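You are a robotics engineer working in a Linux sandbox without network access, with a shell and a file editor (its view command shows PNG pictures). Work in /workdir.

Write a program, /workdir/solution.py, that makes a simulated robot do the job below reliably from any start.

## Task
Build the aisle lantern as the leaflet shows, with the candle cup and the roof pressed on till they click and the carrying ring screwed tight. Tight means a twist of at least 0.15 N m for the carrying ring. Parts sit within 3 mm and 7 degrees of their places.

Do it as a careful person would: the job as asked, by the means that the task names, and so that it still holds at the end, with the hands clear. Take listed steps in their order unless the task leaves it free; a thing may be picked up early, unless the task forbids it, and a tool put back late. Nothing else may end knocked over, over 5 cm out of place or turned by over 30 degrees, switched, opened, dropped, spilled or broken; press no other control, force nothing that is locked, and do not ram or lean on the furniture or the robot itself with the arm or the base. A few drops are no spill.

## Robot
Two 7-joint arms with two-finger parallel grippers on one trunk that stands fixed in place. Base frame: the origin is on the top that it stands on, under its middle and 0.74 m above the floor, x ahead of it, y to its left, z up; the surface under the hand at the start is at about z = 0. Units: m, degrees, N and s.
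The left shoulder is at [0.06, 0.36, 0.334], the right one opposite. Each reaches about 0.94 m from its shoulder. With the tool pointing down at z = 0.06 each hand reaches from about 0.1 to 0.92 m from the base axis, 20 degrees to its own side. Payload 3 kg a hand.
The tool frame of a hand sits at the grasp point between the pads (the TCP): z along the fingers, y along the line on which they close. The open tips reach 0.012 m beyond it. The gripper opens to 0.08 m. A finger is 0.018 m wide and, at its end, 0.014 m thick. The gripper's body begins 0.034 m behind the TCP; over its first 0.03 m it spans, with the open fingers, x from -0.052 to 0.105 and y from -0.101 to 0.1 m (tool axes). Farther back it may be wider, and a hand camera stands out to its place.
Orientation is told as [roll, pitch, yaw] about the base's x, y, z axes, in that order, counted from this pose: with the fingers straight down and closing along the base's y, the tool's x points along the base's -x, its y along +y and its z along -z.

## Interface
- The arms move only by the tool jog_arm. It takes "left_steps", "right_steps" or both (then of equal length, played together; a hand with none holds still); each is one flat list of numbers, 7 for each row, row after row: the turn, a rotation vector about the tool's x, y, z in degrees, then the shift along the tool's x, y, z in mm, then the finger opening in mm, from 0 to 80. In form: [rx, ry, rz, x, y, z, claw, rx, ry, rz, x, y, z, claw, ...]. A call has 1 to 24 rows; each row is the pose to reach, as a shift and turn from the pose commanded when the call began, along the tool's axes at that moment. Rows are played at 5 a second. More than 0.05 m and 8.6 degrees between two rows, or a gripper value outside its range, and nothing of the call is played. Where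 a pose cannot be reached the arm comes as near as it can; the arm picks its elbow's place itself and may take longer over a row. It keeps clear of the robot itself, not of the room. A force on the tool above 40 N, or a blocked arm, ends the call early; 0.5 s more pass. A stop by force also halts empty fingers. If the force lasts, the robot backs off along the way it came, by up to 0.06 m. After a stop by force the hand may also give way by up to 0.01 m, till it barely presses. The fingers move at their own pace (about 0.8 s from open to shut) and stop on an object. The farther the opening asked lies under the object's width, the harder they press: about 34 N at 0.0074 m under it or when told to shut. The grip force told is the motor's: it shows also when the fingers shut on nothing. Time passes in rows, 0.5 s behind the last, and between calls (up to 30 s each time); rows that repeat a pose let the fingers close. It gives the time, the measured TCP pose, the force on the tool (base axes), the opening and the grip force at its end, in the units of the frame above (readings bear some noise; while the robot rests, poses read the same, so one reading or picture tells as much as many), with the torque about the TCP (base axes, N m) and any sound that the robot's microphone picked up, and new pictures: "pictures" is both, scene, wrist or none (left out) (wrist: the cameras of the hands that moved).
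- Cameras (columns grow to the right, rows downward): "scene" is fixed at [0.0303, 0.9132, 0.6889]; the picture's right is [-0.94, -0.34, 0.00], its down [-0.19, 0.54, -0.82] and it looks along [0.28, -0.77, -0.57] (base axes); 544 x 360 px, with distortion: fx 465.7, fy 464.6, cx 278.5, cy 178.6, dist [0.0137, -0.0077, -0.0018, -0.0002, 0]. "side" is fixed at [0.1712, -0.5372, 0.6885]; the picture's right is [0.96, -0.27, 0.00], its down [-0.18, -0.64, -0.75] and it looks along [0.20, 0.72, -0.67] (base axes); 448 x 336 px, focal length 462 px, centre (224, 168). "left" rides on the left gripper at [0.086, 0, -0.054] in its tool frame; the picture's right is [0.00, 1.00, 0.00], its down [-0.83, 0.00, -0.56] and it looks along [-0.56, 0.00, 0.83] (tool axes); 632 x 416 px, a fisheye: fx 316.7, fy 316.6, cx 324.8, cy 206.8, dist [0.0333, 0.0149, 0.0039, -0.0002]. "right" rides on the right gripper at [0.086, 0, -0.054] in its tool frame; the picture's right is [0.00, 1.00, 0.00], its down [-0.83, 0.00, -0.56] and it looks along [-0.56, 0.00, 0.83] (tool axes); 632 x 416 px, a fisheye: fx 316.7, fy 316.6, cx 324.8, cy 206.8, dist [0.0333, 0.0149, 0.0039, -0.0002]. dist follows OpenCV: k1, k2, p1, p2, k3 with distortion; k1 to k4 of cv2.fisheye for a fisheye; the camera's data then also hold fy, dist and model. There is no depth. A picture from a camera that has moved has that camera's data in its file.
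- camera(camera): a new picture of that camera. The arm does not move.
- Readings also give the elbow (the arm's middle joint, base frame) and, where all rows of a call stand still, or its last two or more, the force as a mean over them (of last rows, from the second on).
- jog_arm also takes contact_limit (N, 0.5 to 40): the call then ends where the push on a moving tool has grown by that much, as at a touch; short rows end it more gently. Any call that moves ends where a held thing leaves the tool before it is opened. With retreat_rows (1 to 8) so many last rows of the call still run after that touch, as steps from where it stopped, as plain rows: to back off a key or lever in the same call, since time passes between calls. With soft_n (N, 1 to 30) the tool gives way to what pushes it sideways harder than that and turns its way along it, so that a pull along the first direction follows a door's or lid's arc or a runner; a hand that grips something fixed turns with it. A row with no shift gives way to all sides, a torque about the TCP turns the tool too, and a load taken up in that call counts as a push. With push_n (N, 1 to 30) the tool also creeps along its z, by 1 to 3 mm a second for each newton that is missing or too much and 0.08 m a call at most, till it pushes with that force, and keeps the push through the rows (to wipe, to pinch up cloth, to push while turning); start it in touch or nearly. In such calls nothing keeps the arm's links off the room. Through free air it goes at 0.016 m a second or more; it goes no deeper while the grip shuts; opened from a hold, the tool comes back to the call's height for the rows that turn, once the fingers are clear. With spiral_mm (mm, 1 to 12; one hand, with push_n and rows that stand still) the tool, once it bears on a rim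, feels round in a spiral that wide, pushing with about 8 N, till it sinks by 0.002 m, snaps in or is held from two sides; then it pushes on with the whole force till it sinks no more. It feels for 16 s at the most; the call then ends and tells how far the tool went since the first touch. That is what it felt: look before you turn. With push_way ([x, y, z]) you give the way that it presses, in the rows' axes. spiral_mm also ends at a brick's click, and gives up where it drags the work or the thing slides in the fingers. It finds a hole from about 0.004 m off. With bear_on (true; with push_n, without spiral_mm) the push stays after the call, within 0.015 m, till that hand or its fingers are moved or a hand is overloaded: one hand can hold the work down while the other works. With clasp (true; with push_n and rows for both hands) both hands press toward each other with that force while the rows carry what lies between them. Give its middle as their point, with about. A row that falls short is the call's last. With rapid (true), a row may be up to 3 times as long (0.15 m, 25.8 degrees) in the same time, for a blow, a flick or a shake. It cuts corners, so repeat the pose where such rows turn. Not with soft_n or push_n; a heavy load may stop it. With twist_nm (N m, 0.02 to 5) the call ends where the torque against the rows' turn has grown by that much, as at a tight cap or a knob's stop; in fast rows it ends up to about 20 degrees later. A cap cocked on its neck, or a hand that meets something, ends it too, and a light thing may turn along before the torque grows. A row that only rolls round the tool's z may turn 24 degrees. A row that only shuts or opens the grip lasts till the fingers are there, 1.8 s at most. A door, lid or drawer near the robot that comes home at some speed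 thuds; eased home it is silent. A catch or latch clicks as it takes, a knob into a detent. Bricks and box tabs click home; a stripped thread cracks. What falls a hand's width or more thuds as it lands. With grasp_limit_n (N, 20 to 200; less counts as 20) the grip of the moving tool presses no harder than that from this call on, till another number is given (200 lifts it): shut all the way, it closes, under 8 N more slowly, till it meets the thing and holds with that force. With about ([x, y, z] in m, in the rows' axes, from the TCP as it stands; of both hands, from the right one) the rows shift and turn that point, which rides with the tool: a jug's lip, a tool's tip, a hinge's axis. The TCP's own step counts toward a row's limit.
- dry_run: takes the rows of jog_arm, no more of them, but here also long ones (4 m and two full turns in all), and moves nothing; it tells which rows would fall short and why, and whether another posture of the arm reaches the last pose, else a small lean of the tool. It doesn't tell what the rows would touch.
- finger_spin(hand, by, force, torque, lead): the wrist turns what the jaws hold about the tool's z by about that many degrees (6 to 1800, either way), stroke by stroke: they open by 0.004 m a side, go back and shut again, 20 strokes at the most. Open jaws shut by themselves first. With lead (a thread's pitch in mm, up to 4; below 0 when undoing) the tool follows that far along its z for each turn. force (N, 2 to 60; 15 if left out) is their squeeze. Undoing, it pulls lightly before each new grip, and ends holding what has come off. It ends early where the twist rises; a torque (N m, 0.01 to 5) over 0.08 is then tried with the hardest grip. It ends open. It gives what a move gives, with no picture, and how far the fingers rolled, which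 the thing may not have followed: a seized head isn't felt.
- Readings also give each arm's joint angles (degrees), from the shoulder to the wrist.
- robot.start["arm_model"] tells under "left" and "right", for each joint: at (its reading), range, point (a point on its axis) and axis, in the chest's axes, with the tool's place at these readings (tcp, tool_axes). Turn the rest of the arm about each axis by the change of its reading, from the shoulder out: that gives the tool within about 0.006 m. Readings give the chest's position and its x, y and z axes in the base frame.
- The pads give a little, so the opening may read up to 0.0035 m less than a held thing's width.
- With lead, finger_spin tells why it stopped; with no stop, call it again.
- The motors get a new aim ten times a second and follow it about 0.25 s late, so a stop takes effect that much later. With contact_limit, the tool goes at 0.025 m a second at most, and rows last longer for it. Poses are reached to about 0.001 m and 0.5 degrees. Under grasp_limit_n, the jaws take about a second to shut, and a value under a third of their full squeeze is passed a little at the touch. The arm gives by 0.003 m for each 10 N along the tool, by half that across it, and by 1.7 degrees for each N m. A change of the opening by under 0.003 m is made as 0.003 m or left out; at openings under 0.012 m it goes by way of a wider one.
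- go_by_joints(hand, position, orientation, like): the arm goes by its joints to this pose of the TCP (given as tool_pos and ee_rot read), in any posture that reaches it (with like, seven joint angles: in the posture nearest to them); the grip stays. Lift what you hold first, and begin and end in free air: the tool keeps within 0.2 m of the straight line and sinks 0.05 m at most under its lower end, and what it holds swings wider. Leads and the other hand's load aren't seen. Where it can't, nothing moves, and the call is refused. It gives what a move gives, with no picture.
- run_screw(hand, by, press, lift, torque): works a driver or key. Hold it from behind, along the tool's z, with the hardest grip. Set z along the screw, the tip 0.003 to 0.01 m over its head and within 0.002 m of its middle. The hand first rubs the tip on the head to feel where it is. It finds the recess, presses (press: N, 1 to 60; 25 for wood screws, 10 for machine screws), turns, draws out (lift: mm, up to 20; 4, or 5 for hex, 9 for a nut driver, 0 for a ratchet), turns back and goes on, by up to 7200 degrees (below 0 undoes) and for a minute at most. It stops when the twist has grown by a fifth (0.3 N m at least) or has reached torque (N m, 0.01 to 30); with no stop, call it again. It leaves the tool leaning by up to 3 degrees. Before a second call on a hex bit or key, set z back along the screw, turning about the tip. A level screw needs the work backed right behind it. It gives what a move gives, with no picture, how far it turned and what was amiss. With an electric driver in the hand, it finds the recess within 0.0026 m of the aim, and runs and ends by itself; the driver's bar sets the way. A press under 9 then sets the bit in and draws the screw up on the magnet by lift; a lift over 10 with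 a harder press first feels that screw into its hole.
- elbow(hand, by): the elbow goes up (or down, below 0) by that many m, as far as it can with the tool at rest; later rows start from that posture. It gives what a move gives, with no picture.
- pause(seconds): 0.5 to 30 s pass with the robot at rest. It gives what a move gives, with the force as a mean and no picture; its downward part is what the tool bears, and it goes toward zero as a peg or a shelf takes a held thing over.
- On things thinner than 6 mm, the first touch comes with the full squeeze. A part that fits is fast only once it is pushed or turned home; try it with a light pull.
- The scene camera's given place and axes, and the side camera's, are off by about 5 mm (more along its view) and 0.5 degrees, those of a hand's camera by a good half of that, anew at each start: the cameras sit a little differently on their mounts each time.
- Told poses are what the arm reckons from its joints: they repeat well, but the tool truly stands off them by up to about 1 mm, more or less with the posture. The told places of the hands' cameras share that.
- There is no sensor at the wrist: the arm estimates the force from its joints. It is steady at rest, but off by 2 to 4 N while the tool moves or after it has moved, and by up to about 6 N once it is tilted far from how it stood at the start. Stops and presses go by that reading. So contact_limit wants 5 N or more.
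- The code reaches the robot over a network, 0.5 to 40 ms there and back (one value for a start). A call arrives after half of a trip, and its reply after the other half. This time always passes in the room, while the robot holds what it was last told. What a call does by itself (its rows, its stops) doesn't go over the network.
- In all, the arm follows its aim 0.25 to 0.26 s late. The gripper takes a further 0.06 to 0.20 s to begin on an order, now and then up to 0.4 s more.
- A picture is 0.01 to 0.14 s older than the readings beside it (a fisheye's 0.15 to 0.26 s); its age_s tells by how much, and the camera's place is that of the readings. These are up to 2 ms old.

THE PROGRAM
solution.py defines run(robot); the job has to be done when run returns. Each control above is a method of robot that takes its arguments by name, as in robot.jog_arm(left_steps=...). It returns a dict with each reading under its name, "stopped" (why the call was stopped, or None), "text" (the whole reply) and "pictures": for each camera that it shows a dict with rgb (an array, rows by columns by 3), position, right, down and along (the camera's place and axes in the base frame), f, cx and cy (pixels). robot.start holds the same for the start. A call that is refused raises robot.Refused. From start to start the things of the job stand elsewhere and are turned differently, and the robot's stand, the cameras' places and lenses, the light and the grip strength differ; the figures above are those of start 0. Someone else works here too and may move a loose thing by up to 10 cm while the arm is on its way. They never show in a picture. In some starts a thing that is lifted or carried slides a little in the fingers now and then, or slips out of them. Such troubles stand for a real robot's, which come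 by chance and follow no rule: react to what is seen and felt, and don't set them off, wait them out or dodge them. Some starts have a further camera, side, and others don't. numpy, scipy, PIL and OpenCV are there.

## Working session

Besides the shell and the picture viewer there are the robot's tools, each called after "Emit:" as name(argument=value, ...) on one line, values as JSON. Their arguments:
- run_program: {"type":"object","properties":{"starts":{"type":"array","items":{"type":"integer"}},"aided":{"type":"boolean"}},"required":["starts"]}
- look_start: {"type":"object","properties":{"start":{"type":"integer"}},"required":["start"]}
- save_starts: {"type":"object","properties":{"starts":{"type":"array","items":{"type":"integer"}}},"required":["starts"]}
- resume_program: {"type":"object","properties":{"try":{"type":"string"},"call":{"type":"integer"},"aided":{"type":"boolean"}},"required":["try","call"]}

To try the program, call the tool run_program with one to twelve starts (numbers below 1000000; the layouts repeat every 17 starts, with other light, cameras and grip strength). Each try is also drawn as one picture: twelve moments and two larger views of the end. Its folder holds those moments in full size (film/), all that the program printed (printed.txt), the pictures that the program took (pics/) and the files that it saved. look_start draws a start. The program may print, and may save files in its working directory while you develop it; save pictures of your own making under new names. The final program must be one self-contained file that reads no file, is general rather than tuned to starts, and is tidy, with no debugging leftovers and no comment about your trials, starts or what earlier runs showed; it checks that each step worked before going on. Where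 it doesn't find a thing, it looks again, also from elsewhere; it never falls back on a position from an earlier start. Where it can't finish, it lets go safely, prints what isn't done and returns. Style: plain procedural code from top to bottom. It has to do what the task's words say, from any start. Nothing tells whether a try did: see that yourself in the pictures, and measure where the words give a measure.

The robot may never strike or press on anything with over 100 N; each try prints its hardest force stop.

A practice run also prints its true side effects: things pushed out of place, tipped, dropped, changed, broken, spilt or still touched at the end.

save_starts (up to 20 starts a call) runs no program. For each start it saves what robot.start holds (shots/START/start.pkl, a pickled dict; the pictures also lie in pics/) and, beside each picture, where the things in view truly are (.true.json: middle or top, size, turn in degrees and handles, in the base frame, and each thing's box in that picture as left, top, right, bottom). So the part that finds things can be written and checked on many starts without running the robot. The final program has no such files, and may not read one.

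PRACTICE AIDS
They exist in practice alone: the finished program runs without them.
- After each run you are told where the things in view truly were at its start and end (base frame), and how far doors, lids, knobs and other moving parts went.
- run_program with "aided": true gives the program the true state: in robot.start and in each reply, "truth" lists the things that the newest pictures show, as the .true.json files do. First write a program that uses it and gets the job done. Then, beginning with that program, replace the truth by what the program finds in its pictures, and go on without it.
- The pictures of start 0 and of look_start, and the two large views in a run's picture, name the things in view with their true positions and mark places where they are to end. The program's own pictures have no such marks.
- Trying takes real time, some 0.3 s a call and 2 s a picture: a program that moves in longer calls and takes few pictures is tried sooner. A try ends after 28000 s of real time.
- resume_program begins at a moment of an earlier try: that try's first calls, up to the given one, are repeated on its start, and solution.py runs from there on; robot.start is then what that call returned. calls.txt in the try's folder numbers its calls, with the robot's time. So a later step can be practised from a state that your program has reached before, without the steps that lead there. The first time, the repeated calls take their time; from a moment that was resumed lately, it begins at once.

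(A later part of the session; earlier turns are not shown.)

```bash
cd /workdir/src; cat p1*.py p2*.py
```

```text
"""Builds the aisle lantern: cup, candle, four panes, roof, hood and carrying ring.

Lengths are in metres and angles in degrees unless a name says otherwise. A pose is a 4x4 matrix.
"""
import itertools
import re
from contextlib import suppress
from types import SimpleNamespace

import cv2
import numpy as np
from scipy import ndimage
from scipy.optimize import least_squares
from scipy.sparse.csgraph import dijkstra
from scipy.spatial import ConvexHull, cKDTree
from scipy.spatial.distance import cdist
from scipy.spatial.transform import Rotation

HANDS = ("left", "right")
OTHER = {"left": "right", "right": "left"}
PANES = ["pane 1", "pane 2", "pane 3", "pane 4"]


class Trouble(Exception):
    """A step did not work out."""


class NoWay(Trouble):
    """An arm cannot get to a posture."""


# ---------------------------------------------------------------- poses


def shift(x=0.0, y=0.0, z=0.0):
    pose = np.eye(4)
    pose[:3, 3] = x, y, z
    return pose


def turn(axes, angles):
    pose = np.eye(4)
    pose[:3, :3] = Rotation.from_euler(axes, angles, degrees=True).as_matrix()
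    return pose


def inverse(pose):
    return np.linalg.inv(pose)


def carried(pose, points):
    return points @ pose[:3, :3].T + pose[:3, 3]


def nudged(pose, step):
    """The pose shifted and turned (radians) along its own axes."""
    change = shift(*step[:3])
    change[:3, :3] = Rotation.from_rotvec(step[3:]).as_matrix()
    return pose @ change


def difference(pose, other):
    """The step with which nudged() takes one pose to the other."""
    change = inverse(pose) @ other
    return np.r_[change[:3, 3], Rotation.from_matrix(change[:3, :3]).as_rotvec()]


def distance(pose, other):
    return np.linalg.norm(pose[:3, 3] - other[:3, 3])


def heading(vector):
    return np.degrees(np.arctan2(vector[1], vector[0]))


def lean(pose):
    """The angle between a pose's z and the vertical."""
    return np.degrees(np.arccos(np.clip(pose[2, 2], -1, 1)))


def lies(pose):
    return lean(pose) > 20


def lies_flat(name, pose):
    return name in PANES and lean(pose) > 55


def unit(vectors):
    return vectors / (np.linalg.norm(vectors, axis=-1, keepdims=True) + 1e-15)


DOWN = turn("y", 180)


# ---------------------------------------------------------------- shapes of the things
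# A shape is a set of surfaces, each a grid of corners: rows follow a profile from the bottom up,
# columns go round it. Every thing has its origin in the middle of its foot.


def lathe(profile, sides=36):
    """The surface that a profile of (radius, height) in mm sweeps round z."""
    angles = np.arange(sides) * 2 * np.pi / sides
    return np.array([[(radius * np.cos(a), radius * np.sin(a), z) for a in angles] for radius, z in profile]) / 1000


def stack(levels, x=0, y=0):
    """The surface through rectangles of (half length, half width, height) round (x, y), all in mm."""
    return np.array([[(x + u * length, y + v * width, z) for u, v in ((1, 1), (-1, 1), (-1, -1), (1, -1))]
                     for length, width, z in levels]) / 1000


def squares(levels, x=0, y=0):
    return stack([(half, half, z) for half, z in levels], x, y)


def torus(radius, tube, height):
    angles = np.radians(np.arange(-180, 181, 30))
    profile = np.column_stack([radius + tube * np.cos(angles), tube * np.sin(angles)])
    return carried(shift(z=height / 1000) @ turn("x", 90), lathe(profile, 32))


def post(inner, outer, floor, levels):
    """A corner post with a groove in each of two sides; levels are (outer wall of the grooves, height)."""
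    rows = [[(x, y, z) for x, y in ((outer, outer), (inner, outer), (inner, wall), (floor, wall), (floor, floor),
                                    (wall, floor), (wall, inner), (outer, inner))] for wall, z in levels]
    return np.array(rows + [[(outer - 1, outer - 1, levels[-1][1])] * 8]) / 1000


def copies(angles, *grids):
    return [carried(turn("z", angle), grid) for angle in angles for grid in grids]


def edge_samples(starts, ends, normals, other_normals, spacing):
    """Rows of place, direction and the normals of both faces, spread along edges."""
    lengths = np.linalg.norm(ends - starts, axis=1)
    real = (lengths > 1e-5) & (np.sum(normals * other_normals, axis=1) < 0.9999)
    counts = np.where(real, np.maximum(1, np.round(lengths / spacing)), 0).astype(int)
    index = np.repeat(np.arange(len(counts)), counts)
    part = (np.arange(len(index)) - (np.cumsum(counts) - counts)[index] + 0.5) / counts[index]
    along = (ends - starts)[index]
    return np.hstack([starts[index] + part[:, None] * along, unit(along), normals[index], other_normals[index]])


def face_samples(quads, normals, spacing):
    """Rows of place and normal, spread over faces."""
    rows = []
    for (a, b, c, d), normal in zip(quads, normals):
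        counts = [int(np.linalg.norm(side) / spacing) + 1 for side in ((b - a + c - d) / 2, d - a)]
        u, v = (w.reshape(-1, 1) for w in np.meshgrid(*[(np.arange(n) + 0.5) / n for n in counts]))
        places = (1 - v) * (a + u * (b - a)) + v * (d + u * (c - d))
        rows.append(np.hstack([places, np.tile(normal, (len(places), 1))]))
    return np.vstack(rows)


def shape(colour, *grids, spacing=0.002):
    """Samples of the edges and faces of some surfaces, and a thinned shell of points for collision checks."""
    edges, all_quads, all_normals = [], [], []
    for grid in grids:
        beside = np.roll(grid, -1, axis=1)
        quads = np.stack([grid[:-1], beside[:-1], beside[1:], grid[1:]], axis=2)
        normals = unit(np.cross(quads[:, :, 2] - quads[:, :, 0], quads[:, :, 3] - quads[:, :, 1]))
        for group in ((grid[1:-1], beside[1:-1], normals[:-1], normals[1:]),
                      (grid[:-1], grid[1:], np.roll(normals, 1, axis=1), normals)):
            edges.append(edge_samples(*(a.reshape(-1, 3) for a in group), spacing))
        all_quads.append(quads.reshape(-1, 4, 3))
        all_normals.append(normals.reshape(-1, 3))
    edges, quads, normals = np.vstack(edges), np.vstack(all_quads), np.vstack(all_normals)
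    faces = face_samples(quads, normals, 4 * spacing)
    points = np.vstack([edges[:, :3], faces[:, :3]])
    return SimpleNamespace(colour=colour, grids=grids, quads=quads, normals=normals, edges=edges,
                           outline=hull_edges(quads.reshape(-1, 3), spacing), faces=thinned(faces, 3 * spacing),
                           shell=thinned(points, 3 * spacing), low=points.min(axis=0), high=points.max(axis=0))


def hull_edges(corners, spacing):
    """Edge samples of the convex hull in random order, the sharp edges taken most often."""
    hull = ConvexHull(corners)
    normals = hull.equations[:, :3]
    edges = np.vstack([edge_samples(corners[hull.simplices[:, k - 1]], corners[hull.simplices[:, k - 2]], normals,
                                    normals[hull.neighbors[:, k]], spacing) for k in range(3)])
    bends = np.arccos(np.sum(edges[:, 6:9] * edges[:, 9:], axis=1))
    return np.random.default_rng(0).choice(edges, 600, p=bends / bends.sum())


def thinned(rows, spacing):
    """One of the rows from each cube of that size, in random order."""
    index = np.unique(np.floor(rows[:, :3] / spacing), axis=0, return_index=True)[1]
    return rows[np.random.default_rng(0).permutation(index)]


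def hand_shape(width):
    """The fingers and the gripper's body, a little larger than they are, in the tool frame."""
    finger = np.vstack([stack([(length, (outer - inner) / 2, z)], y=width * 500 + (outer + inner) / 2)
                        for length, inner, outer, z in ((13, 12, 36, -40), (12, 14, 30, -22), (10, 7, 17, -7.5),
                                                        (10, -0.5, 17, -7), (10, -0.5, 15.5, 11), (0, 7, 7, 11))])
    return shape("grey", *copies((0, 180), finger), stack([(25, 104, -70), (25, 104, -32), (0, 0, -32)]), spacing=0.01)


def finger_marks(width):
    """The edges of the finger pads that the hand's camera sees sharply, as a shape without faces."""
    lines = np.array([[(9, 1.5, 9.4), (9, 7.5, 9.4)], [(9, 9.3, -5), (9, 9.3, 7.5)], [(9, 14.3, -5), (9, 14.3, 7.5)],
                      [(-8, 7.8, -6.2), (7, 7.8, -6.2)], [(-7.3, 1.5, -6.2), (-7.3, 7, -6.2)]]) / 1000
    lines = np.vstack([(lines + [0, width / 2, 0]) * [1, side, 1] for side in (1, -1)])
    normals = [np.tile(normal, (len(lines), 1)) for normal in ((1.0, 0, 0), (0, 0, -1.0))]
    return SimpleNamespace(edges=edge_samples(lines[:, 0], lines[:, 1], *normals, 0.0005), quads=np.zeros((0, 4, 3)))


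QUARTERS = (0, 90, 180, 270)
SHAPES = {
    "leaflet": shape("white", stack([(210, 96.5, 0), (210, 1, 265), (0, 0, 265)]), spacing=0.004),
    "frame": shape("white", squares([(0, 0), (67.2, 0), (67.2, 8.4), (61.8, 8.4), (61.8, 18), (0, 18)]),
                   lathe([(5.4, 18), (5.4, 25), (0, 25)], 16),
                   *copies(QUARTERS, post(45, 59.1, 49.05, [(54, 18), (54, 137.7), (56, 142)]),
                           squares([(2.55, 18), (2.55, 137.7), (1.9, 142), (0, 142)], 47.4, 47.4))),
    "roof": shape("white", squares([(0, 0), (63.25, 0), (63.25, 11.2), (17.8, 49.7), (17.8, 68), (0, 68)]),
                  lathe([(3.9, 68), (3.9, 91.2), (0, 91.2)], 16)),
    "block": shape("yellow", stack([(0, 0, 0), (96, 40, 0), (96, 40, 31.7), (0, 0, 31.7)])),
    "hood": shape("yellow", lathe([(4.5, 0), (27.15, 0), (27.15, 9), (15.8, 12.1), (4.5, 12.1), (4.5, 0)])),
    "cup": shape("yellow", lathe([(0, 0), (19.05, 0), (19.05, 3), (6.65, 15.8), (6.65, 20), (22.25, 29), (22.25, 47.5),
                                  (18.3, 47.5), (18.3, 33), (0, 33)])),
    "ring": shape("yellow", lathe([(0, 10), (4.8, 10), (4.8, 0), (14, 0), (14, 11.2), (4.5, 21), (0, 21)]),
                  torus(15.1, 2.85, 36.6)),
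    "candle": shape("pink", lathe([(0, 0), (18, 0), (18, 49.2), (0, 49.2)])),
    "pane": shape("yellow", carried(shift(z=0.0615) @ turn("x", 90), stack(
        [(41.5, 54.5, -1.5), (48.5, 61.5, -1.5), (48.5, 61.5, 1.5), (41.5, 54.5, 1.5), (41.5, 54.5, -1.5)]))),
}
GLASS = shape("white", stack([(0, 0, 7), (41.5, 1.5, 7), (41.5, 1.5, 116), (0, 0, 116)]))
# After how many degrees round the vertical a thing on the table looks the same again; the others are round.
PERIODS = {"leaflet": 180, "frame": 90, "roof": 90, "block": 180, "pane": 180, "ring": 360}
# Where the panes stand in their block, and where in the frame.
SLOTS = [shift(x, 0, 0.008) @ turn("z", 90) for x in (-0.072, -0.024, 0.024, 0.072)]
GROOVES = [turn("z", angle) @ shift(0, 0.0518, 0.018) for angle in QUARTERS]
# A pane lying on the table with its head toward x, and where on the block it can lie with its head jutting out.
FLAT = shift(z=0.0015) @ turn("xz", (90, 90))
PERCHES = [turn("z", angle + side) @ shift(x, y, 0.0317) @ FLAT for side in (0, 180)
           for angle, x, y in ((0, 0.008, 0), (90, -0.0375, 0), (90, -0.0375, 0.045), (90, -0.0375, -0.045))]


def kind_of(name):
    return name.split()[0]


def shape_of(name):
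    return SHAPES[kind_of(name)]


def joined(members):
    """One shape from pairs of name and pose, in the colour of the first."""
    return shape(shape_of(members[0][0]).colour,
                 *(carried(pose, grid) for name, pose in members for grid in shape_of(name).grids))


def ring_lying(roll):
    """The pose in which the ring rests on its nut and its loop, rolled that far round its own axis."""
    nut, loop = (grid.reshape(-1, 3) for grid in SHAPES["ring"].grids)
    poses = [turn("zx", (roll, tilt)) for tilt in np.arange(75, 115, 0.5)]
    pose = min(poses, key=lambda pose: abs(carried(pose, nut)[:, 2].min() - carried(pose, loop)[:, 2].min()))
    return shift(z=-carried(pose, nut)[:, 2].min()) @ pose


RING_RESTS = [ring_lying(roll) for roll in (0, 30, -30, 60, -60, 90)]
# How far a thing that has tipped over may lean: lying on its side, or propped on something.
TIPPED = {"candle": (90, 60, 35), "cup": (80,)}
```

```bash
cd /workdir/src; cat p3*.py
```

```text
# ---------------------------------------------------------------- pictures


def read_view(picture):
    """A picture with its camera's pose and lens."""
    camera = shift(*picture["position"])
    axes = np.column_stack([picture["right"], picture["down"], picture["along"]])
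    camera[:3, :3] = Rotation.from_matrix(axes).as_matrix()
    rgb = cv2.GaussianBlur(picture["rgb"][:, :, :3].astype(np.float32) / 255, (0, 0), 0.7)
    return SimpleNamespace(
        camera=camera, lab=cv2.cvtColor(rgb, cv2.COLOR_RGB2Lab), centre=np.array([picture["cx"], picture["cy"]]),
        focal=np.array([picture["f"], picture.get("fy", picture["f"])]), fisheye=picture.get("model") == "fisheye",
        dist=np.array(picture.get("dist", np.zeros(5)), float))


def fisheye_radius(view, angle):
    k, square = view.dist, angle * angle
    return angle * (1 + square * (k[0] + square * (k[1] + square * (k[2] + square * k[3]))))


def pixels_of(view, points):
    """Where points of the base frame appear in a picture."""
    x, y, z = np.moveaxis((points - view.camera[:3, 3]) @ view.camera[:3, :3], -1, 0)
    off = np.hypot(x, y) + 1e-12
    if view.fisheye:
        radius = fisheye_radius(view, np.minimum(np.arctan2(off, z), 1.6))
    else:
        slope = np.minimum(off / np.maximum(z, 1e-6), 1.5)
        radius = slope * (1 + slope ** 2 * (view.dist[0] + slope ** 2 * view.dist[1]))
    return np.stack([x, y], axis=-1) * (radius / off)[..., None] * view.focal + view.centre


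def inside(view, pixels, margin=2):
    height, width = view.lab.shape[:2]
    return np.all((pixels >= margin) & (pixels <= [width - 1 - margin, height - 1 - margin]), axis=-1)


def sampled(image, pixels):
    """The image's values at pixels of any array shape."""
    flat = pixels.reshape(-1, 2).astype(np.float32)
    padded = np.pad(flat, ((0, 1024 - len(flat) % 1024), (0, 0))).reshape(-1, 1024, 2)
    values = cv2.remap(image, padded, None, cv2.INTER_LINEAR, borderMode=cv2.BORDER_REPLICATE)
    return values.reshape(-1, *image.shape[2:])[:len(flat)].reshape(*pixels.shape[:-1], *image.shape[2:])


def table_colour(lab):
    hue = np.degrees(np.arctan2(lab[..., 2], lab[..., 1]))
    return (np.hypot(lab[..., 1], lab[..., 2]) > 0.22 * (lab[..., 0] + 16)) & (hue > -15) & (hue < 36)


def find_table(views):
    """The edges (normal, -offset) of the table top, and the plane (normal, offset) of the wall over its far edge."""
    ground = np.dstack(np.meshgrid(np.arange(-0.3, 1.2, 0.005), np.arange(-1, 1.2, 0.005), [0.0]))
    seen = np.zeros(ground.shape[:2], bool)
    for view in views:
        pixels = pixels_of(view, ground)
        steep = np.linalg.norm(ground - view.camera[:3, 3], axis=2) < 3 * view.camera[2, 3]
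        seen |= ndimage.binary_opening(table_colour(sampled(view.lab, pixels)) & inside(view, pixels) & steep,
                                       iterations=3)
    labels = ndimage.label(seen)[0]
    table = ground[labels == np.argmax(np.bincount(labels[seen]))]
    normals = np.array([turn("z", angle)[:3, 0] for angle in np.arange(-65, 30, 0.5)])
    offsets = np.percentile(table @ normals.T, 99.8, axis=0)
    best = np.argmax(np.sum(table @ normals.T > offsets - 0.02, axis=0))
    return ConvexHull(table[:, :2]).equations, np.r_[normals[best], offsets[best] + 0.003]


# ---------------------------------------------------------------- finding things by colour


def ramp(values, low, high):
    return np.clip((values - low) / (high - low), 0, 1)


def table_behind(view, table, blockers):
    """A mask of the pixels of a fisheye picture that have the table behind them and no blocker in front."""
    height, width = view.lab.shape[:2]
    flat = (np.dstack(np.meshgrid(np.arange(1.5, width, 4), np.arange(1.5, height, 4))) - view.centre) / view.focal
    angles = np.linspace(0, 1.6, 100)
    angle = np.interp(np.linalg.norm(flat, axis=2), fisheye_radius(view, angles), angles)[..., None]
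    rays = np.dstack([unit(flat) * np.sin(angle), np.cos(angle)]).reshape(-1, 3) @ view.camera[:3, :3].T
    ground = view.camera[:3, 3] + rays * view.camera[2, 3] / np.maximum(-rays[:, 2:], 1e-3)
    mask = np.all(ground[:, :2] @ table[:, :2].T + table[:, 2] < 0, axis=1) & unhidden(view, ground, blockers)
    mask = cv2.resize(np.float32(mask.reshape(flat.shape[:2])), (width, height))
    return np.pad(mask[1:-1, 1:-1], 1)


def colour_maps(view, counts):
    """For each colour a picture of two channels: how much a pixel has that colour, and how much it counts."""
    light, red, yellow = np.moveaxis(view.lab, 2, 0)
    chroma, hue = np.hypot(red, yellow) / (light + 16), np.degrees(np.arctan2(yellow, red))
    bare = table_colour(view.lab)
    paler = (light + 16) / (np.median(light[bare]) + 16 if bare.any() else 60)
    yellowish, glare = ramp(hue, 36, 50), ramp(light, 85, 93) * ramp(chroma, 0.3, 0.16)
    maps = {"white": (ramp(chroma - 0.1 * yellowish, 0.2, 0.12) * ramp(light, 25, 40), counts),
            "yellow": (yellowish * ramp(hue, 125, 110) * ramp(chroma, 0.16, 0.3), counts * (1 - 0.9 * glare)),
            "pink": (ramp(paler, 1, 1.4) * ramp(red - 0.8 * np.abs(yellow), -2, 2), counts)}
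    return {colour: np.float32(np.dstack([values * weights, weights])) for colour, (values, weights) in maps.items()}


def colour_shares(views, form, poses, count, gap):
    """For each pose, how much of the thing's colour lies on its faces, and how much that far beyond its outline."""
    # An upright face of the candle has the colour of the table, so only those that look up tell where it is.
    telling = (form.colour != "pink") | (form.faces[:, 3:] @ poses[0, 2, :3] > 0.6)
    faces, edges = form.faces[telling][:count], form.outline[:count]
    halo = edges[:, :3] + gap * unit(edges[:, 6:9] + edges[:, 9:])
    sums = np.tile([0.02, 0.06], (2, len(poses), 1))
    for view in views:
        rays = view.camera[:3, 3] - poses[:, :3, 3]
        near = (unit(rays)[:, 2] > 0.5) & inside(view, pixels_of(view, poses[:, :3, 3]), -100)
        if not near.any():
            continue
        eyes = np.einsum("na,nab->nb", rays[near], poses[near, :3, :3])
        front, first, second = (eyes @ rows[:, k:k + 3].T > np.sum(rows[:, :3] * rows[:, k:k + 3], axis=1)
                                for rows, k in ((faces, 3), (edges, 6), (edges, 9)))
        for total, points, shown in zip(sums, (faces[:, :3], halo), (front, first != second)):
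            placed = points @ poses[near, :3, :3].transpose(0, 2, 1) + poses[near, None, :3, 3]
            values = np.einsum("nk,nkc->nc", shown, sampled(view.maps[form.colour], pixels_of(view, placed)))
            total[near] += values / (shown.sum(axis=1)[:, None] + 0.1) * unit(rays[near])[:, 2:] ** 4
    return sums[:, :, 0] / sums[:, :, 1]


def likeness(views, form, poses, count=300, gap=0.005):
    return np.subtract(*colour_shares(views, form, poses, count, gap))


def search(views, form, rests, middle, reach, taken):
    """The three likeliest poses of a thing that lies as in one of the rests, but moved to within reach of the
    middle. It is not sought near the taken points."""
    size = min(extent for extent in (form.high - form.low)[:2] if extent > 0.01)
    spacing = max(size / 8, 0.007)
    centre = (form.low + form.high) / 2
    places = grid_of(middle, reach, spacing)
    places = places[cKDTree(taken[:, :2]).query(places)[0] > size / 3]
    turns = np.array([shift(*-carried(rest, centre)[:2]) @ rest for rest in rests])
    poses = np.repeat(turns[None], len(places), axis=0)
    poses[:, :, :2, 3] += places[:, None]
    poses = poses[np.argsort(-colour_shares(views, form, poses[:, 0], 16, spacing)[0])[:800]].reshape(-1, 4, 4)
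    for samples in (32, 200):
        poses = poses[np.argsort(-likeness(views, form, poses, samples, spacing))[:400]]
    found = []
    while len(poses) and len(found) < 3:
        best = poses[0]
        poses = poses[np.linalg.norm(poses[:, :2, 3] - best[:2, 3], axis=1) > 0.6 * size]
        for step in (spacing / 2, spacing / 4, 0.002, 0.001):
            pivot = shift(*carried(best, centre))
            nearby = np.array([pivot @ shift(x, y) @ turn("z", angle) @ inverse(pivot) @ best
                               for x, y in itertools.product((-step, 0, step), repeat=2)
                               for angle in ([0, -700 * step, 700 * step] if len(rests) > 1 else [0])])
            best = nearby[np.argmax(likeness(views, form, nearby, gap=max(1.5 * step, 0.005)))]
        found.append(best)
    return found


def grid_of(middle, reach, step):
    offsets = [np.arange(-half, half + step / 2, step) for half in np.broadcast_to(reach, 2)]
    return np.dstack(np.meshgrid(*offsets)).reshape(-1, 2) + middle


# ---------------------------------------------------------------- fitting shapes to edges

CHANNEL_WEIGHTS = np.array([1, 1.5, 1.5], np.float32)


def unhidden(view, points, blockers):
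    """Which points the camera sees past the blockers, each a (shape, pose)."""
    free = np.ones(len(points), bool)
    for form, pose in blockers:
        if len(form.quads) == 0:
            continue
        back = inverse(pose)
        eye = carried(back, view.camera[:3, 3])
        rays = carried(back, points) - eye
        middle = (form.low + form.high) / 2 - eye
        close = np.linalg.norm(np.cross(unit(rays), middle), axis=1) < np.linalg.norm(form.high - form.low) / 2
        depths = np.sum((form.quads[:, 0] - eye) * form.normals, axis=1)
        front = depths < 0
        if not (close.any() and front.any()):
            continue
        quads = form.quads[front] - eye
        hit = rays[close] @ form.normals[front].T < depths[front] - 1e-4
        for corner in range(4):
            hit &= rays[close] @ np.cross(quads[:, corner], quads[:, corner - 1]).T >= -1e-14
        free[close] &= ~hit.any(axis=1)
    return free


def seen_edges(view, form, pose, blockers=(), most=600):
    """Indices of the edge samples that show in the view."""
    rays = form.edges[:, :3] - carried(inverse(pose), view.camera[:3, 3])
    first, second = (np.sum(rays * form.edges[:, k:k + 3], axis=1) < 0 for k in (6, 9))
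    sharp = np.sum(form.edges[:, 6:9] * form.edges[:, 9:], axis=1) < 0.83
    across = np.abs(np.sum(unit(rays) * form.edges[:, 3:6], axis=1)) < 0.97
    index = np.flatnonzero(((first != second) | (first & sharp)) & across)
    index = index[np.unique(np.linspace(0, len(index) - 1, min(most, len(index))).astype(int))]
    points = carried(pose, form.edges[index, :3])
    return index[inside(view, pixels_of(view, points), 4) & unhidden(view, points, [(form, pose), *blockers])]


def edge_pixels(view, edges, pose):
    """The pixels of edge samples, and the directions across the edges there."""
    pixels = pixels_of(view, carried(pose, edges[:, :3]))
    along = unit(pixels_of(view, carried(pose, edges[:, :3] + 1e-4 * edges[:, 3:6])) - pixels)
    return pixels, along[:, ::-1] * [1, -1]


def edge_offsets(view, pixels, across, reach):
    """How far across from each pixel the likeliest edge lies, and how clear it is (0 to 1)."""
    steps = np.arange(-np.ceil(reach) - 1, np.ceil(reach) + 1.1, 0.5)
    along = across[:, ::-1] * [1, -1]
    places = pixels[:, None] + steps[:, None] * across[:, None]
    profile = sum(sampled(view.lab, places + side * along[:, None]) for side in (-1, 0, 1)) / 3 * CHANNEL_WEIGHTS
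    slope = np.linalg.norm(profile[:, 2:] - profile[:, :-2], axis=2)
    before, here, after = slope[:, :-2], slope[:, 1:-1], slope[:, 2:]
    clear = here ** 2 / (here ** 2 + 9)
    merit = ((here >= before) & (here > after)) * np.sqrt(here) * clear * np.exp(-(steps[2:-2] / reach) ** 2 * 2)
    best = np.arange(len(pixels)), np.argmax(merit, axis=1)
    fraction = (before - after)[best] / np.minimum((before - 2 * here + after)[best], -1e-6) / 2
    return steps[2:-2][best[1]] + np.clip(fraction, -0.5, 0.5) / 2, clear[best] * (merit[best] > 0)


def pixel_pull(view, points, across):
    """How many pixels across its edge each point moves per metre along each base axis."""
    here = pixels_of(view, points)
    return np.column_stack([np.sum((pixels_of(view, points + 1e-5 * axis) - here) * across, axis=1)
                            for axis in np.eye(3)]) / 1e-5


def fit(view, form, pose, about, spread, blockers=(), reaches=(6, 4, 3, 2, 2, 2)):
    """Moves a shape until its edges lie on those in the picture. Spread tells how far it may shift along and
    turn (radians) round the axes of the pose `about`. Returns the pose and the share of edges that match."""
    rest = inverse(about) @ pose
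    step = np.zeros(6)
    match = 0.0
    for reach in reaches:
        frame = nudged(about, step)
        edges = form.edges[seen_edges(view, form, frame @ rest, blockers)]
        if len(edges) < 12:
            return pose, 0.0
        pixels, across = edge_pixels(view, edges, frame @ rest)
        offsets, clear = edge_offsets(view, pixels, across, reach)
        pull = pixel_pull(view, carried(frame @ rest, edges[:, :3]), across) @ frame[:3, :3]
        effect = np.hstack([pull, np.cross(carried(rest, edges[:, :3]), pull)])
        change = np.zeros(6)
        for _ in range(4):
            weights = clear / (1 + ((offsets - effect @ change) / (0.3 * reach)) ** 2) ** 2
            change = np.linalg.solve(effect.T * weights @ effect + np.diag(1 / np.square(spread)),
                                     effect.T * weights @ offsets - step / np.square(spread))
        step += change
        match = np.mean(clear * np.exp(-((offsets - effect @ change) / 1.2) ** 2)) * min(1, len(edges) / 40)
    return nudged(about, step) @ rest, match


def best_fit(view, form, guesses, about, spread, blockers):
    """The pose and match of the best fit from several first guesses."""
    return max((fit(view, form, guess, about, spread, blockers) for guess in guesses), key=lambda result: result[1])


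def fit_on_table(view, form, pose, blockers, may_turn=True):
    """Fits a thing that rests on something level: it may only shift, and turn round the vertical."""
    about = shift(*carried(pose, (form.low + form.high) / 2))
    reach = np.clip(0.004 * view.focal[0] / distance(about, view.camera), 3, 9)
    spread = (0.01, 0.01, 1e-6, 1e-6, 1e-6, 0.2 if may_turn else 1e-6)
    return fit(view, form, pose, about, spread, blockers, (reach, reach, 4, 3, 2, 2))


def mount_by_fingers(view, width):
    """Where the camera truly sits on the hand, from where the finger pads show in its picture."""
    marks = finger_marks(width)
    slopes = np.sqrt(np.hypot(*np.gradient(view.lab[:, :, 0])))
    offsets = np.array([(x, y, z) for x, y in grid_of(np.zeros(2), 0.008, 0.0008) for z in np.arange(-0.02, 0.021, 0.0016)])
    points = carried(view.tool, marks.edges[::3, :3]) + (offsets @ view.camera[:3, :3].T)[:, None]
    scores = sampled(ndimage.gaussian_filter(slopes, 1), pixels_of(view, points)).mean(axis=1)
    guesses = [shift(*view.camera[:3, :3] @ offset) @ view.tool for offset in offsets[np.argsort(-scores)[:5]]]
    tool, match = best_fit(view, marks, guesses, view.camera, [0.01] * 3 + [0.005] * 3, ())
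    return inverse(tool) @ view.camera, match


def tilt_of_camera(views, things):
    """The small turn about the fingers that makes one hand's views agree on where the things stand."""
    sightings = []
    for view, name in itertools.product(views, ("frame", "roof", "hood", "cup", "candle")):
        if name in things and unit(view.camera[:3, 3] - things[name][:3, 3])[2] > 0.7:
            form = shape_of(name)
            pose, match = fit_on_table(view, form, things[name], view.blockers)
            if match > 0.45:
                sightings.append((name, view, carried(pose, (form.low + form.high) / 2)))

    def scatter(angles):
        places = {}
        for name, view, point in sightings:
            change = nudged(view.tool, np.r_[0, 0, 0, angles]) @ inverse(view.tool)
            eye, aim = carried(change, np.array([view.camera[:3, 3], point]))
            places.setdefault(name, []).append(eye + (aim - eye) * (point[2] - eye[2]) / (aim[2] - eye[2]))
        return np.concatenate([angles / [16, 16, 2]] + [np.ravel(group - np.mean(group, axis=0)) for group in places.values()])

    return nudged(np.eye(4), np.r_[0, 0, 0, least_squares(scatter, np.zeros(3), loss="cauchy", f_scale=0.001, gtol=1e-14).x])
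```

```bash
cd /workdir/src; cat p4*.py
```

```text
# ---------------------------------------------------------------- the arms and the room around them

# Boxes in the tool frame (mm): body, its thicker back, rear box, camera, flange and the knob on it.
HAND_BOXES = np.array([(-23, 23, -102, 102, -70, -34), (-32, 32, -102, 102, -126, -70), (-52, -23, -18, 18, -79, -41),
                       (23, 105, -16, 16, -92, -38), (-44, 44, -44, 44, -160, -100),
                       (-72, -20, -72, 72, -160, -100)]) / 1000
# Balls (x, y, z, radius) round the mast between the arms.
MAST = np.array([(0, 0, 0.02, 0.052), (0.033, 0, 0.09, 0.04), (-0.06, 0, 0.09, 0.04)]
                + [(-0.01, 0, z, 0.028) for z in np.arange(0.06, 1.2, 0.025)])


def read_arm(start, hand):
    """The arm's joints in the base frame, and balls (link, place, radius) that cover its links."""
    model = start["arm_model"][hand]
    chest, axes = np.array(start["chest position"]), np.array(start["chest axes"])
    points, directions = np.array(model["point"]) @ axes + chest, unit(np.array(model["axis"]) @ axes)
    tool = np.eye(4)
    tool[:3, :3] = Rotation.from_matrix((np.array(model["tool_axes"]) @ axes).T).as_matrix()
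    tool[:3, 3] = np.array(model["tcp"]) @ axes + chest
    shoulder, upper, elbow, wrist = points[1], points[2], points[3], points[5]
    forearm = directions[4] * np.sign(directions[4] @ (wrist - elbow))
    bulge = directions[5] * np.sign(directions[0, 2])  # One arm is the mirror image of the other.
    balls = [(0, (*shoulder[:2], z), 0.075) for z in (0.02, 0.08, 0.14, 0.2, 0.26)]
    balls += [(0, (*shoulder[:2], 0), 0.1)]
    balls += [(1, shoulder + side * 0.06 * directions[1], 0.072) for side in (-1, 0, 1)]
    balls += [(2, shoulder + part * (upper - shoulder), 0.068) for part in (0.25, 0.5, 0.75)]
    balls += [(3, elbow + side * 0.05 * directions[3], 0.066) for side in (-1, 1)]
    balls += [(4, wrist - back * forearm, 0.062) for back in (0.36, 0.29, 0.22)]
    balls += [(5, wrist - back * forearm + out * bulge, radius)
              for back, out, radius in ((0.15, 0.06, 0.045), (0.08, 0.075, 0.045), (0, 0.075, 0.056), (0, 0, 0.056))]
    balls += [(6, carried(tool, np.array([0, 0, -back])), 0.052) for back in (0.18, 0.24)]
    balls += [(7, carried(tool, np.array(place)), radius) for place, radius in (
        ((0, 0, -0.11), 0.065), ((0, 0.065, -0.08), 0.055), ((0, -0.065, -0.08), 0.055), ((0.075, 0, -0.065), 0.04),
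        ((0, 0.025, -0.015), 0.035), ((0, -0.025, -0.015), 0.035))]
    links, places, radii = (np.array(column) for column in zip(*balls))
    low, high = np.array(model["range"], float).T
    high[3] -= 4  # With the elbow folded all the way, the forearm meets the shoulder.
    return SimpleNamespace(at=np.array(model["at"]), low=low, high=high, points=points, axes=directions, tool=tool,
                           links=links, places=places, radii=radii)


def link_motions(arm, postures):
    """How each link has moved from where the arm's model shows it: postures x 8 x 4 x 4."""
    turns = np.radians(postures - arm.at)[:, :, None] * arm.axes
    steps = np.tile(np.eye(4), (len(postures), 8, 1, 1))
    steps[:, 1:, :3, :3] = Rotation.from_rotvec(turns.reshape(-1, 3)).as_matrix().reshape(-1, 7, 3, 3)
    steps[:, 1:, :3, 3] = arm.points - np.einsum("njab,jb->nja", steps[:, 1:, :3, :3], arm.points)
    for link in range(2, 8):
        steps[:, link] = steps[:, link - 1] @ steps[:, link]
    return steps


def tool_poses(arm, postures):
    return link_motions(arm, postures)[:, 7] @ arm.tool


def ball_places(arm, motions):
    motions = motions[:, arm.links]
    return np.einsum("nkab,kb->nka", motions[..., :3, :3], arm.places) + motions[..., :3, 3]


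def solve(arm, poses, postures):
    """Postures that reach the poses, found from the given ones, and whether they do."""
    for _ in range(40):
        motions = link_motions(arm, postures)
        tools = motions[:, 7] @ arm.tool
        spin = Rotation.from_matrix(poses[:, :3, :3] @ tools[:, :3, :3].transpose(0, 2, 1)).as_rotvec()
        error = np.hstack([poses[:, :3, 3] - tools[:, :3, 3], 0.3 * spin])
        size = np.linalg.norm(error, axis=1)
        if size.max() < 1e-4:
            break
        axes = np.einsum("njab,jb->nja", motions[:, :7, :3, :3], arm.axes)
        points = np.einsum("njab,jb->nja", motions[:, :7, :3, :3], arm.points) + motions[:, :7, :3, 3]
        effect = np.dstack([np.cross(axes, tools[:, None, :3, 3] - points), 0.3 * axes])
        error *= np.minimum(1, 0.1 / (size + 1e-9))[:, None]
        free = np.ones(postures.shape + (1,))
        for _ in range(2):
            gain = np.linalg.solve((effect * free).transpose(0, 2, 1) @ effect + 4e-4 * np.eye(6), error[:, :, None])
            wanted = postures + np.degrees(effect * free @ gain)[:, :, 0]
            free[(wanted < arm.low + 3) | (wanted > arm.high - 3)] = 1e-3
        postures = np.clip(wanted, arm.low + 3, arm.high - 3)
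    return postures, size < 1e-3


def plain_postures(arm, poses, swing=0):
    """Rough postures for the poses: the elbow up or swung aside, the wrist not flipped."""
    wrists = poses[:, :3, 3] - 0.21 * poses[:, :3, 2] - arm.points[1]
    side = np.sign(arm.axes[0, 2])
    far = np.clip((np.hypot(wrists[:, 0], wrists[:, 1]) - 0.3) / 0.45, 0, 1)[:, None]
    postures = (1 - far) * np.array([0, 0, 0, 155, 0, 25, 0]) + far * np.array([0, 50, 0, 65, 0, 65, 0])
    postures[:, 0] = side * (heading(wrists.T) - swing)
    postures[:, 2] = side * swing
    rest = tool_poses(arm, postures)[:, :3, :3].transpose(0, 2, 1) @ poses[:, :3, :3]
    roll = np.degrees(np.arctan2(rest[:, 1, 0] - rest[:, 0, 1], rest[:, 0, 0] + rest[:, 1, 1]))
    middle = (arm.low[6] + arm.high[6]) / 2
    postures[:, 6] = (roll * np.sign(arm.axes[6] @ arm.tool[:3, 2]) - middle + 180) % 360 - 180 + middle
    return np.clip(postures, arm.low + 3, arm.high - 3)


def strain(arm, postures):
    """Grows as joints come near their limits, the elbow straightens or swings aside, or the wrist twists."""
    room = np.minimum(postures - arm.low, arm.high - postures)
    return (np.sum(np.maximum(0, 1 - room / [20, 20, 20, 14, 20, 20, 25]) ** 2, axis=-1)
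            + np.maximum(0, (48 - postures[..., 3]) / 20) ** 2 + (postures[..., 4] / 120) ** 2
            + np.prod(np.sin(np.radians(postures[..., 1:3])), axis=-1) ** 2)


def tool_of(job, hand):
    return shift(*job.now[hand + "_tool_pos"]) @ turn("xyz", job.now[hand + "_ee_rot"]) @ DOWN


def posture_of(job, hand):
    return np.array(job.now[hand + "_joint angles"])


def load_box(load):
    """The box in the tool frame that a held thing fills."""
    points = carried(load.in_tool, shape_of(load.name).shell)
    return np.column_stack([points.min(axis=0), points.max(axis=0)]).ravel()


def surroundings(job, hand, skip=(), other_posture=None):
    """Balls (x, y, z, radius) for the things, the mast and the other arm. Without a posture for that arm,
    only the part counts that it cannot turn away."""
    held = [load.name for load in job.held.values()]
    shells = [carried(pose, shape_of(name).shell) for name, pose in job.things.items()
              if name not in held and name not in skip]
    other = job.arms[OTHER[hand]]
    posture = posture_of(job, OTHER[hand]) if other_posture is None else other_posture
    balls = np.column_stack([ball_places(other, link_motions(other, posture[None]))[0], other.radii + 0.02])
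    if other_posture is None:
        balls = balls[np.linalg.norm(balls[:, :2] - other.points[0, :2], axis=1) < 0.02]
        balls = balls[balls[:, 2] < other.points[1, 2] + 0.01]
    return np.vstack([np.column_stack([shell, np.zeros(len(shell))]) for shell in shells] + [MAST, balls])


def clearance(job, hand, postures, around, opening=0.08, load=None):
    """For each posture, the least gap between the arm, with what it holds, and everything else."""
    arm = job.arms[hand]
    half = opening / 2
    fingers = [(-0.01, 0.01, side * half, side * (half + width), back, front) for side in (-1, 1)
               for width, back, front in ((0.015, -0.007, 0.012), (0.021, -0.015, -0.007), (0.028, -0.034, -0.015))]
    boxes = np.vstack([HAND_BOXES, fingers] + ([] if load is None else [load])).reshape(-1, 3, 2)
    middles, halves = boxes.mean(axis=2), np.abs(np.diff(boxes, axis=2)[:, :, 0]) / 2
    signs = np.array(list(itertools.product((-1, 1), repeat=3)))
    corners = (middles[:, None] + halves[:, None] * signs).reshape(-1, 3)
    motions = link_motions(arm, postures)
    outer, inner = (arm.links >= 3) & (arm.links <= 6), arm.links <= 2
    gaps = []
    for tool, balls in zip(motions[:, 7] @ arm.tool, ball_places(arm, motions)):
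        own = np.column_stack([balls[inner], arm.radii[inner]])
        points = np.vstack([around, own])
        local = (points[:, :3] - tool[:3, 3]) @ tool[:3, :3]
        near = np.all(np.abs(local) < 0.2 + points[:, 3:], axis=1)
        beyond = np.maximum(np.abs(local[near, None] - middles) - halves, 0)
        placed = carried(tool, corners)
        gaps.append(min(
            np.min(np.linalg.norm(beyond, axis=2) - points[near, 3:], initial=0.1),
            np.min(cdist(balls[outer], around[:, :3]) - around[:, 3] - arm.radii[outer, None]),
            np.min(cdist(balls[arm.links == 6], own[:, :3]) - own[:, 3] - arm.radii[arm.links == 6, None]),
            np.min(job.wall[3] - balls[outer] @ job.wall[:3] - arm.radii[outer]),
            np.min(job.wall[3] - placed @ job.wall[:3]),
            np.min(balls[outer, 2] - arm.radii[outer]), np.min(placed[:8 * len(HAND_BOXES), 2])))
    return np.array(gaps)


# ---------------------------------------------------------------- moving


def jog(job, hand, rows, **options):
    """Plays rows of (step, opening), with steps as difference() gives them. Returns False if it was stopped."""
    flat = [float(value) for step, opening in rows
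            for value in (*np.degrees(step[3:]), *(step[:3] * 1000), opening * 1000)]
    job.now = job.robot.jog_arm(**{hand + "_steps": flat}, **options)
    job.opening[hand] = rows[-1][1]
    job.aim[hand] = nudged(job.aim[hand], rows[-1][0])
    if job.now["stopped"] or "push_n" in options or not arrived(job, hand, job.aim[hand]):
        job.aim[hand] = tool_of(job, hand)
    take_note(job)
    return not job.now["stopped"]


def arrived(job, hand, pose):
    error = difference(tool_of(job, hand), pose)
    return np.linalg.norm(error[:3]) < 0.003 and np.linalg.norm(error[3:]) < 0.02


def lose(job, name, how):
    """Breaks off the step so that a thing is sought anew."""
    if name in job.rack:
        job.rack.remove(name)
    job.fallen = name
    raise Trouble(f"the {name} {how}")


def take_note(job):
    """Notes whether a snap fit was heard to shut or to pop open. Raises Trouble if a hand has lost its load."""
    for sound in re.findall("snap|click|pop", " ".join(re.findall("heard:.*", job.now["text"]))):
        job.clicked, job.popped = sound != "pop", sound == "pop"
    if "left the tool" in (job.now["stopped"] or ""):
        job.now = {**job.robot.pause(seconds=1.5), "stopped": job.now["stopped"]}
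    for hand, load in list(job.held.items()):
        if job.now[hand + "_grip_width"] < min(0.004, load.width / 2):
            del job.held[hand]
            job.things[load.name] = tool_of(job, hand) @ load.in_tool
            lose(job, load.name, "slipped out of the fingers")


def pass_through(job, hand, poses, **options):
    """Takes the tool through some poses, a row for each. Returns False if it was stopped on the way."""
    return jog(job, hand, [(difference(job.aim[hand], pose), job.opening[hand]) for pose in poses], **options)


def move(job, hand, pose, speed=0.2, **options):
    """Takes the tool to a pose in a straight line. Returns False if it was stopped on the way."""
    first = job.aim[hand]
    step = difference(first, pose)
    count = int(max(np.linalg.norm(step[:3]) * 5 / speed, np.degrees(np.linalg.norm(step[3:])) / 7)) + 1
    poses = [nudged(first, step * part) for part in np.minimum(np.arange(1, count + 2) / count, 1)]
    for start in range(0, len(poses), 24):
        rows = poses[start:start + 24]
        if not pass_through(job, hand, rows, **options) or distance(job.aim[hand], rows[-1]) > 0.008:
            return False
    return True


def move_freely(job, hand, pose, speed=0.2):
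    """A straight move through free air that has to arrive."""
    if not any(move(job, hand, pose, speed) and arrived(job, hand, pose) for _ in range(2)):
        raise Trouble(f"the {hand} hand fell short of its aim")


def rise(job, hand, height):
    """Takes the tool straight up to that height, if it is lower."""
    tool = job.aim[hand]
    if tool[2, 3] < height - 0.003:
        move(job, hand, shift(z=height - tool[2, 3]) @ tool, 0.1)


def set_opening(job, hand, opening, **options):
    jog(job, hand, [(np.zeros(6), opening)], **options)


def swing(job, hand, posture, pose=None):
    """Goes by the joints to a posture, in stretches short enough to keep near the straight line."""
    arm = job.arms[hand]
    first = posture_of(job, hand)
    count = int(np.max(np.abs(posture - first) / [45, 45, 60, 60, 90, 90, 360])) + 1
    for stretch in range(1, count + 1):
        like = first + (posture - first) * stretch / count
        aim = pose if stretch == count and pose is not None else tool_poses(arm, like[None])[0]
        angles = Rotation.from_matrix((aim @ DOWN)[:3, :3]).as_euler("xyz", degrees=True)
        try:
            job.now = job.robot.go_by_joints(hand=hand, position=aim[:3, 3].tolist(), orientation=angles.tolist(),
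                                             like=like.tolist())
        except job.robot.Refused as refusal:
            raise NoWay(f"the {hand} arm has no way there: {refusal}") from None
        job.aim[hand] = aim if arrived(job, hand, aim) else tool_of(job, hand)
        take_note(job)
        if job.now["stopped"]:
            raise Trouble(f"the {hand} arm was stopped on its way")


def find_way(job, hand, goal):
    """Postures to pass through so that the arm keeps clear of everything, or None."""
    arm = job.arms[hand]
    ends = np.array([posture_of(job, hand), goal])
    around = surroundings(job, hand, other_posture=posture_of(job, OTHER[hand]))
    load = load_box(job.held[hand]) if hand in job.held else None
    opening = job.now[hand + "_grip_width"]
    lifted = np.array([shift(z=rise) @ pose for rise in (0.06, 0.14, 0.24) for pose in tool_poses(arm, ends)])
    above, reached = solve(arm, lifted, np.tile(ends, (3, 1)))
    folded = [np.r_[end[0] + end[2], bend, 0, elbow, 0, wrist, end[6]] for end in (*ends, ends.mean(axis=0))
              for bend, elbow, wrist in ((-25, 135, 70), (-30, 110, 100), (-20, 70, 130))]
    stops = np.vstack([ends, above[reached], folded])
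    scatter = np.random.default_rng(0).normal(size=(6, *stops.shape)) * [25, 10, 10, 15, 15, 20, 25]
    strays = np.clip(stops + scatter, arm.low + 5, arm.high - 5).reshape(-1, 7)
    stops = np.vstack([stops, strays[clearance(job, hand, strays, around, opening, load) > 0.02]])
    end_gaps = clearance(job, hand, ends, around, opening, load)
    costs = cdist(stops * [1, 1, 1, 0.8, 0.4, 0.4, 0.2], stops * [1, 1, 1, 0.8, 0.4, 0.4, 0.2]) + 15
    checked = np.zeros(costs.shape, bool)
    for trial in itertools.count():
        # Stretches are checked only once they lie on the cheapest way; a narrow gap makes them dearer.
        toward_goal = dijkstra(np.where(checked | (trial < 600), costs, np.inf), indices=1, return_predecessors=True)[1]
        if toward_goal[0] < 0:
            return None
        way = [0]
        while way[-1] != 1:
            way.append(toward_goal[way[-1]])
        unchecked = [(a, b) for a, b in zip(way, way[1:]) if not checked[a, b]]
        if not unchecked:
            return stops[way[1:]]
        a, b = unchecked[trial % len(unchecked)]
        path = np.linspace(stops[a], stops[b], int(costs[a, b] / 3) + 2)
        travelled = cdist(tool_poses(arm, path)[:, :3, 3], tool_poses(arm, ends)[:, :3, 3])
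        gaps = clearance(job, hand, path, around, opening, load)
        gap = np.min(gaps[gaps < np.min(end_gaps - 0.004 + 0.15 * travelled, axis=1)], initial=0.05)
        costs[a, b] = costs[b, a] = costs[a, b] + 4 / gap - 80 if gap > 0.01 else np.inf
        checked[a, b] = checked[b, a] = True


def follow(job, hand, posture, pose=None):
    """Takes the arm to a posture. One that it does not get to stays on the list of those to avoid."""
    job.failed[hand].append(posture)
    way = find_way(job, hand, posture)
    if way is None:
        raise NoWay(f"no clear way for the {hand} arm")
    for stop in way[:-1]:
        swing(job, hand, stop)
    swing(job, hand, way[-1], pose)
    job.failed[hand].pop()


def failures_near(job, hand, postures):
    """For each posture, how often the arm has failed in one like it; with the wrist rolled elsewhere, that counts half."""
    return sum((np.abs(postures - failed)[:, :joints].max(axis=1) < 25) / 2 for failed in job.failed[hand] for joints in (6, 7))


def park(job, hand, others_postures):
    """Stands the arm up over its shoulder, turned so that it is clear of the other arm in those postures."""
    now = posture_of(job, hand)
    postures = np.array([(angle, -15, 0, 45, 0, 150, now[6]) for angle in range(-90, 91, 15)], float)
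    gaps = clearance(job, hand, postures, surroundings(job, hand))
    for index, posture in enumerate(postures):
        around = surroundings(job, OTHER[hand], job.things, posture)
        gaps[index] = min(gaps[index], clearance(job, OTHER[hand], others_postures, around).min())
    effort = np.abs(postures[:, 0] - now[0]) / 20000 + 0.02 * failures_near(job, hand, postures)
    goal = postures[np.argmax(np.minimum(gaps, 0.05) - effort)]
    if np.max(np.abs(goal - now)) > 10:
        follow(job, hand, goal)


def travel(job, hand, pose, postures):
    """Takes the tool to a pose in the first of the postures, with the other arm clear of them all."""
    park(job, OTHER[hand], np.vstack([postures, posture_of(job, hand)]))
    follow(job, hand, postures[0], pose)


def postures_for(job, hand, poses):
    """For each swing of the elbow and each pose, a posture that reaches it and its strain (infinite if none does)."""
    arm = job.arms[hand]
    swings = np.array([0, 50, -50] + [90, -90] * job.cramped)
    postures, reached = solve(arm, np.tile(poses, (len(swings), 1, 1)),
                              np.vstack([plain_postures(arm, poses, angle) for angle in swings]))
    costs = np.where(reached, strain(arm, postures), np.inf).reshape(len(swings), -1)
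    return postures.reshape(len(swings), -1, 7), costs + np.abs(swings)[:, None] / 200


def easiest_postures(job, hand, poses):
    postures, costs = postures_for(job, hand, poses)
    best = np.argmin(costs, axis=0), np.arange(len(poses))
    return postures[best], costs[best]
```

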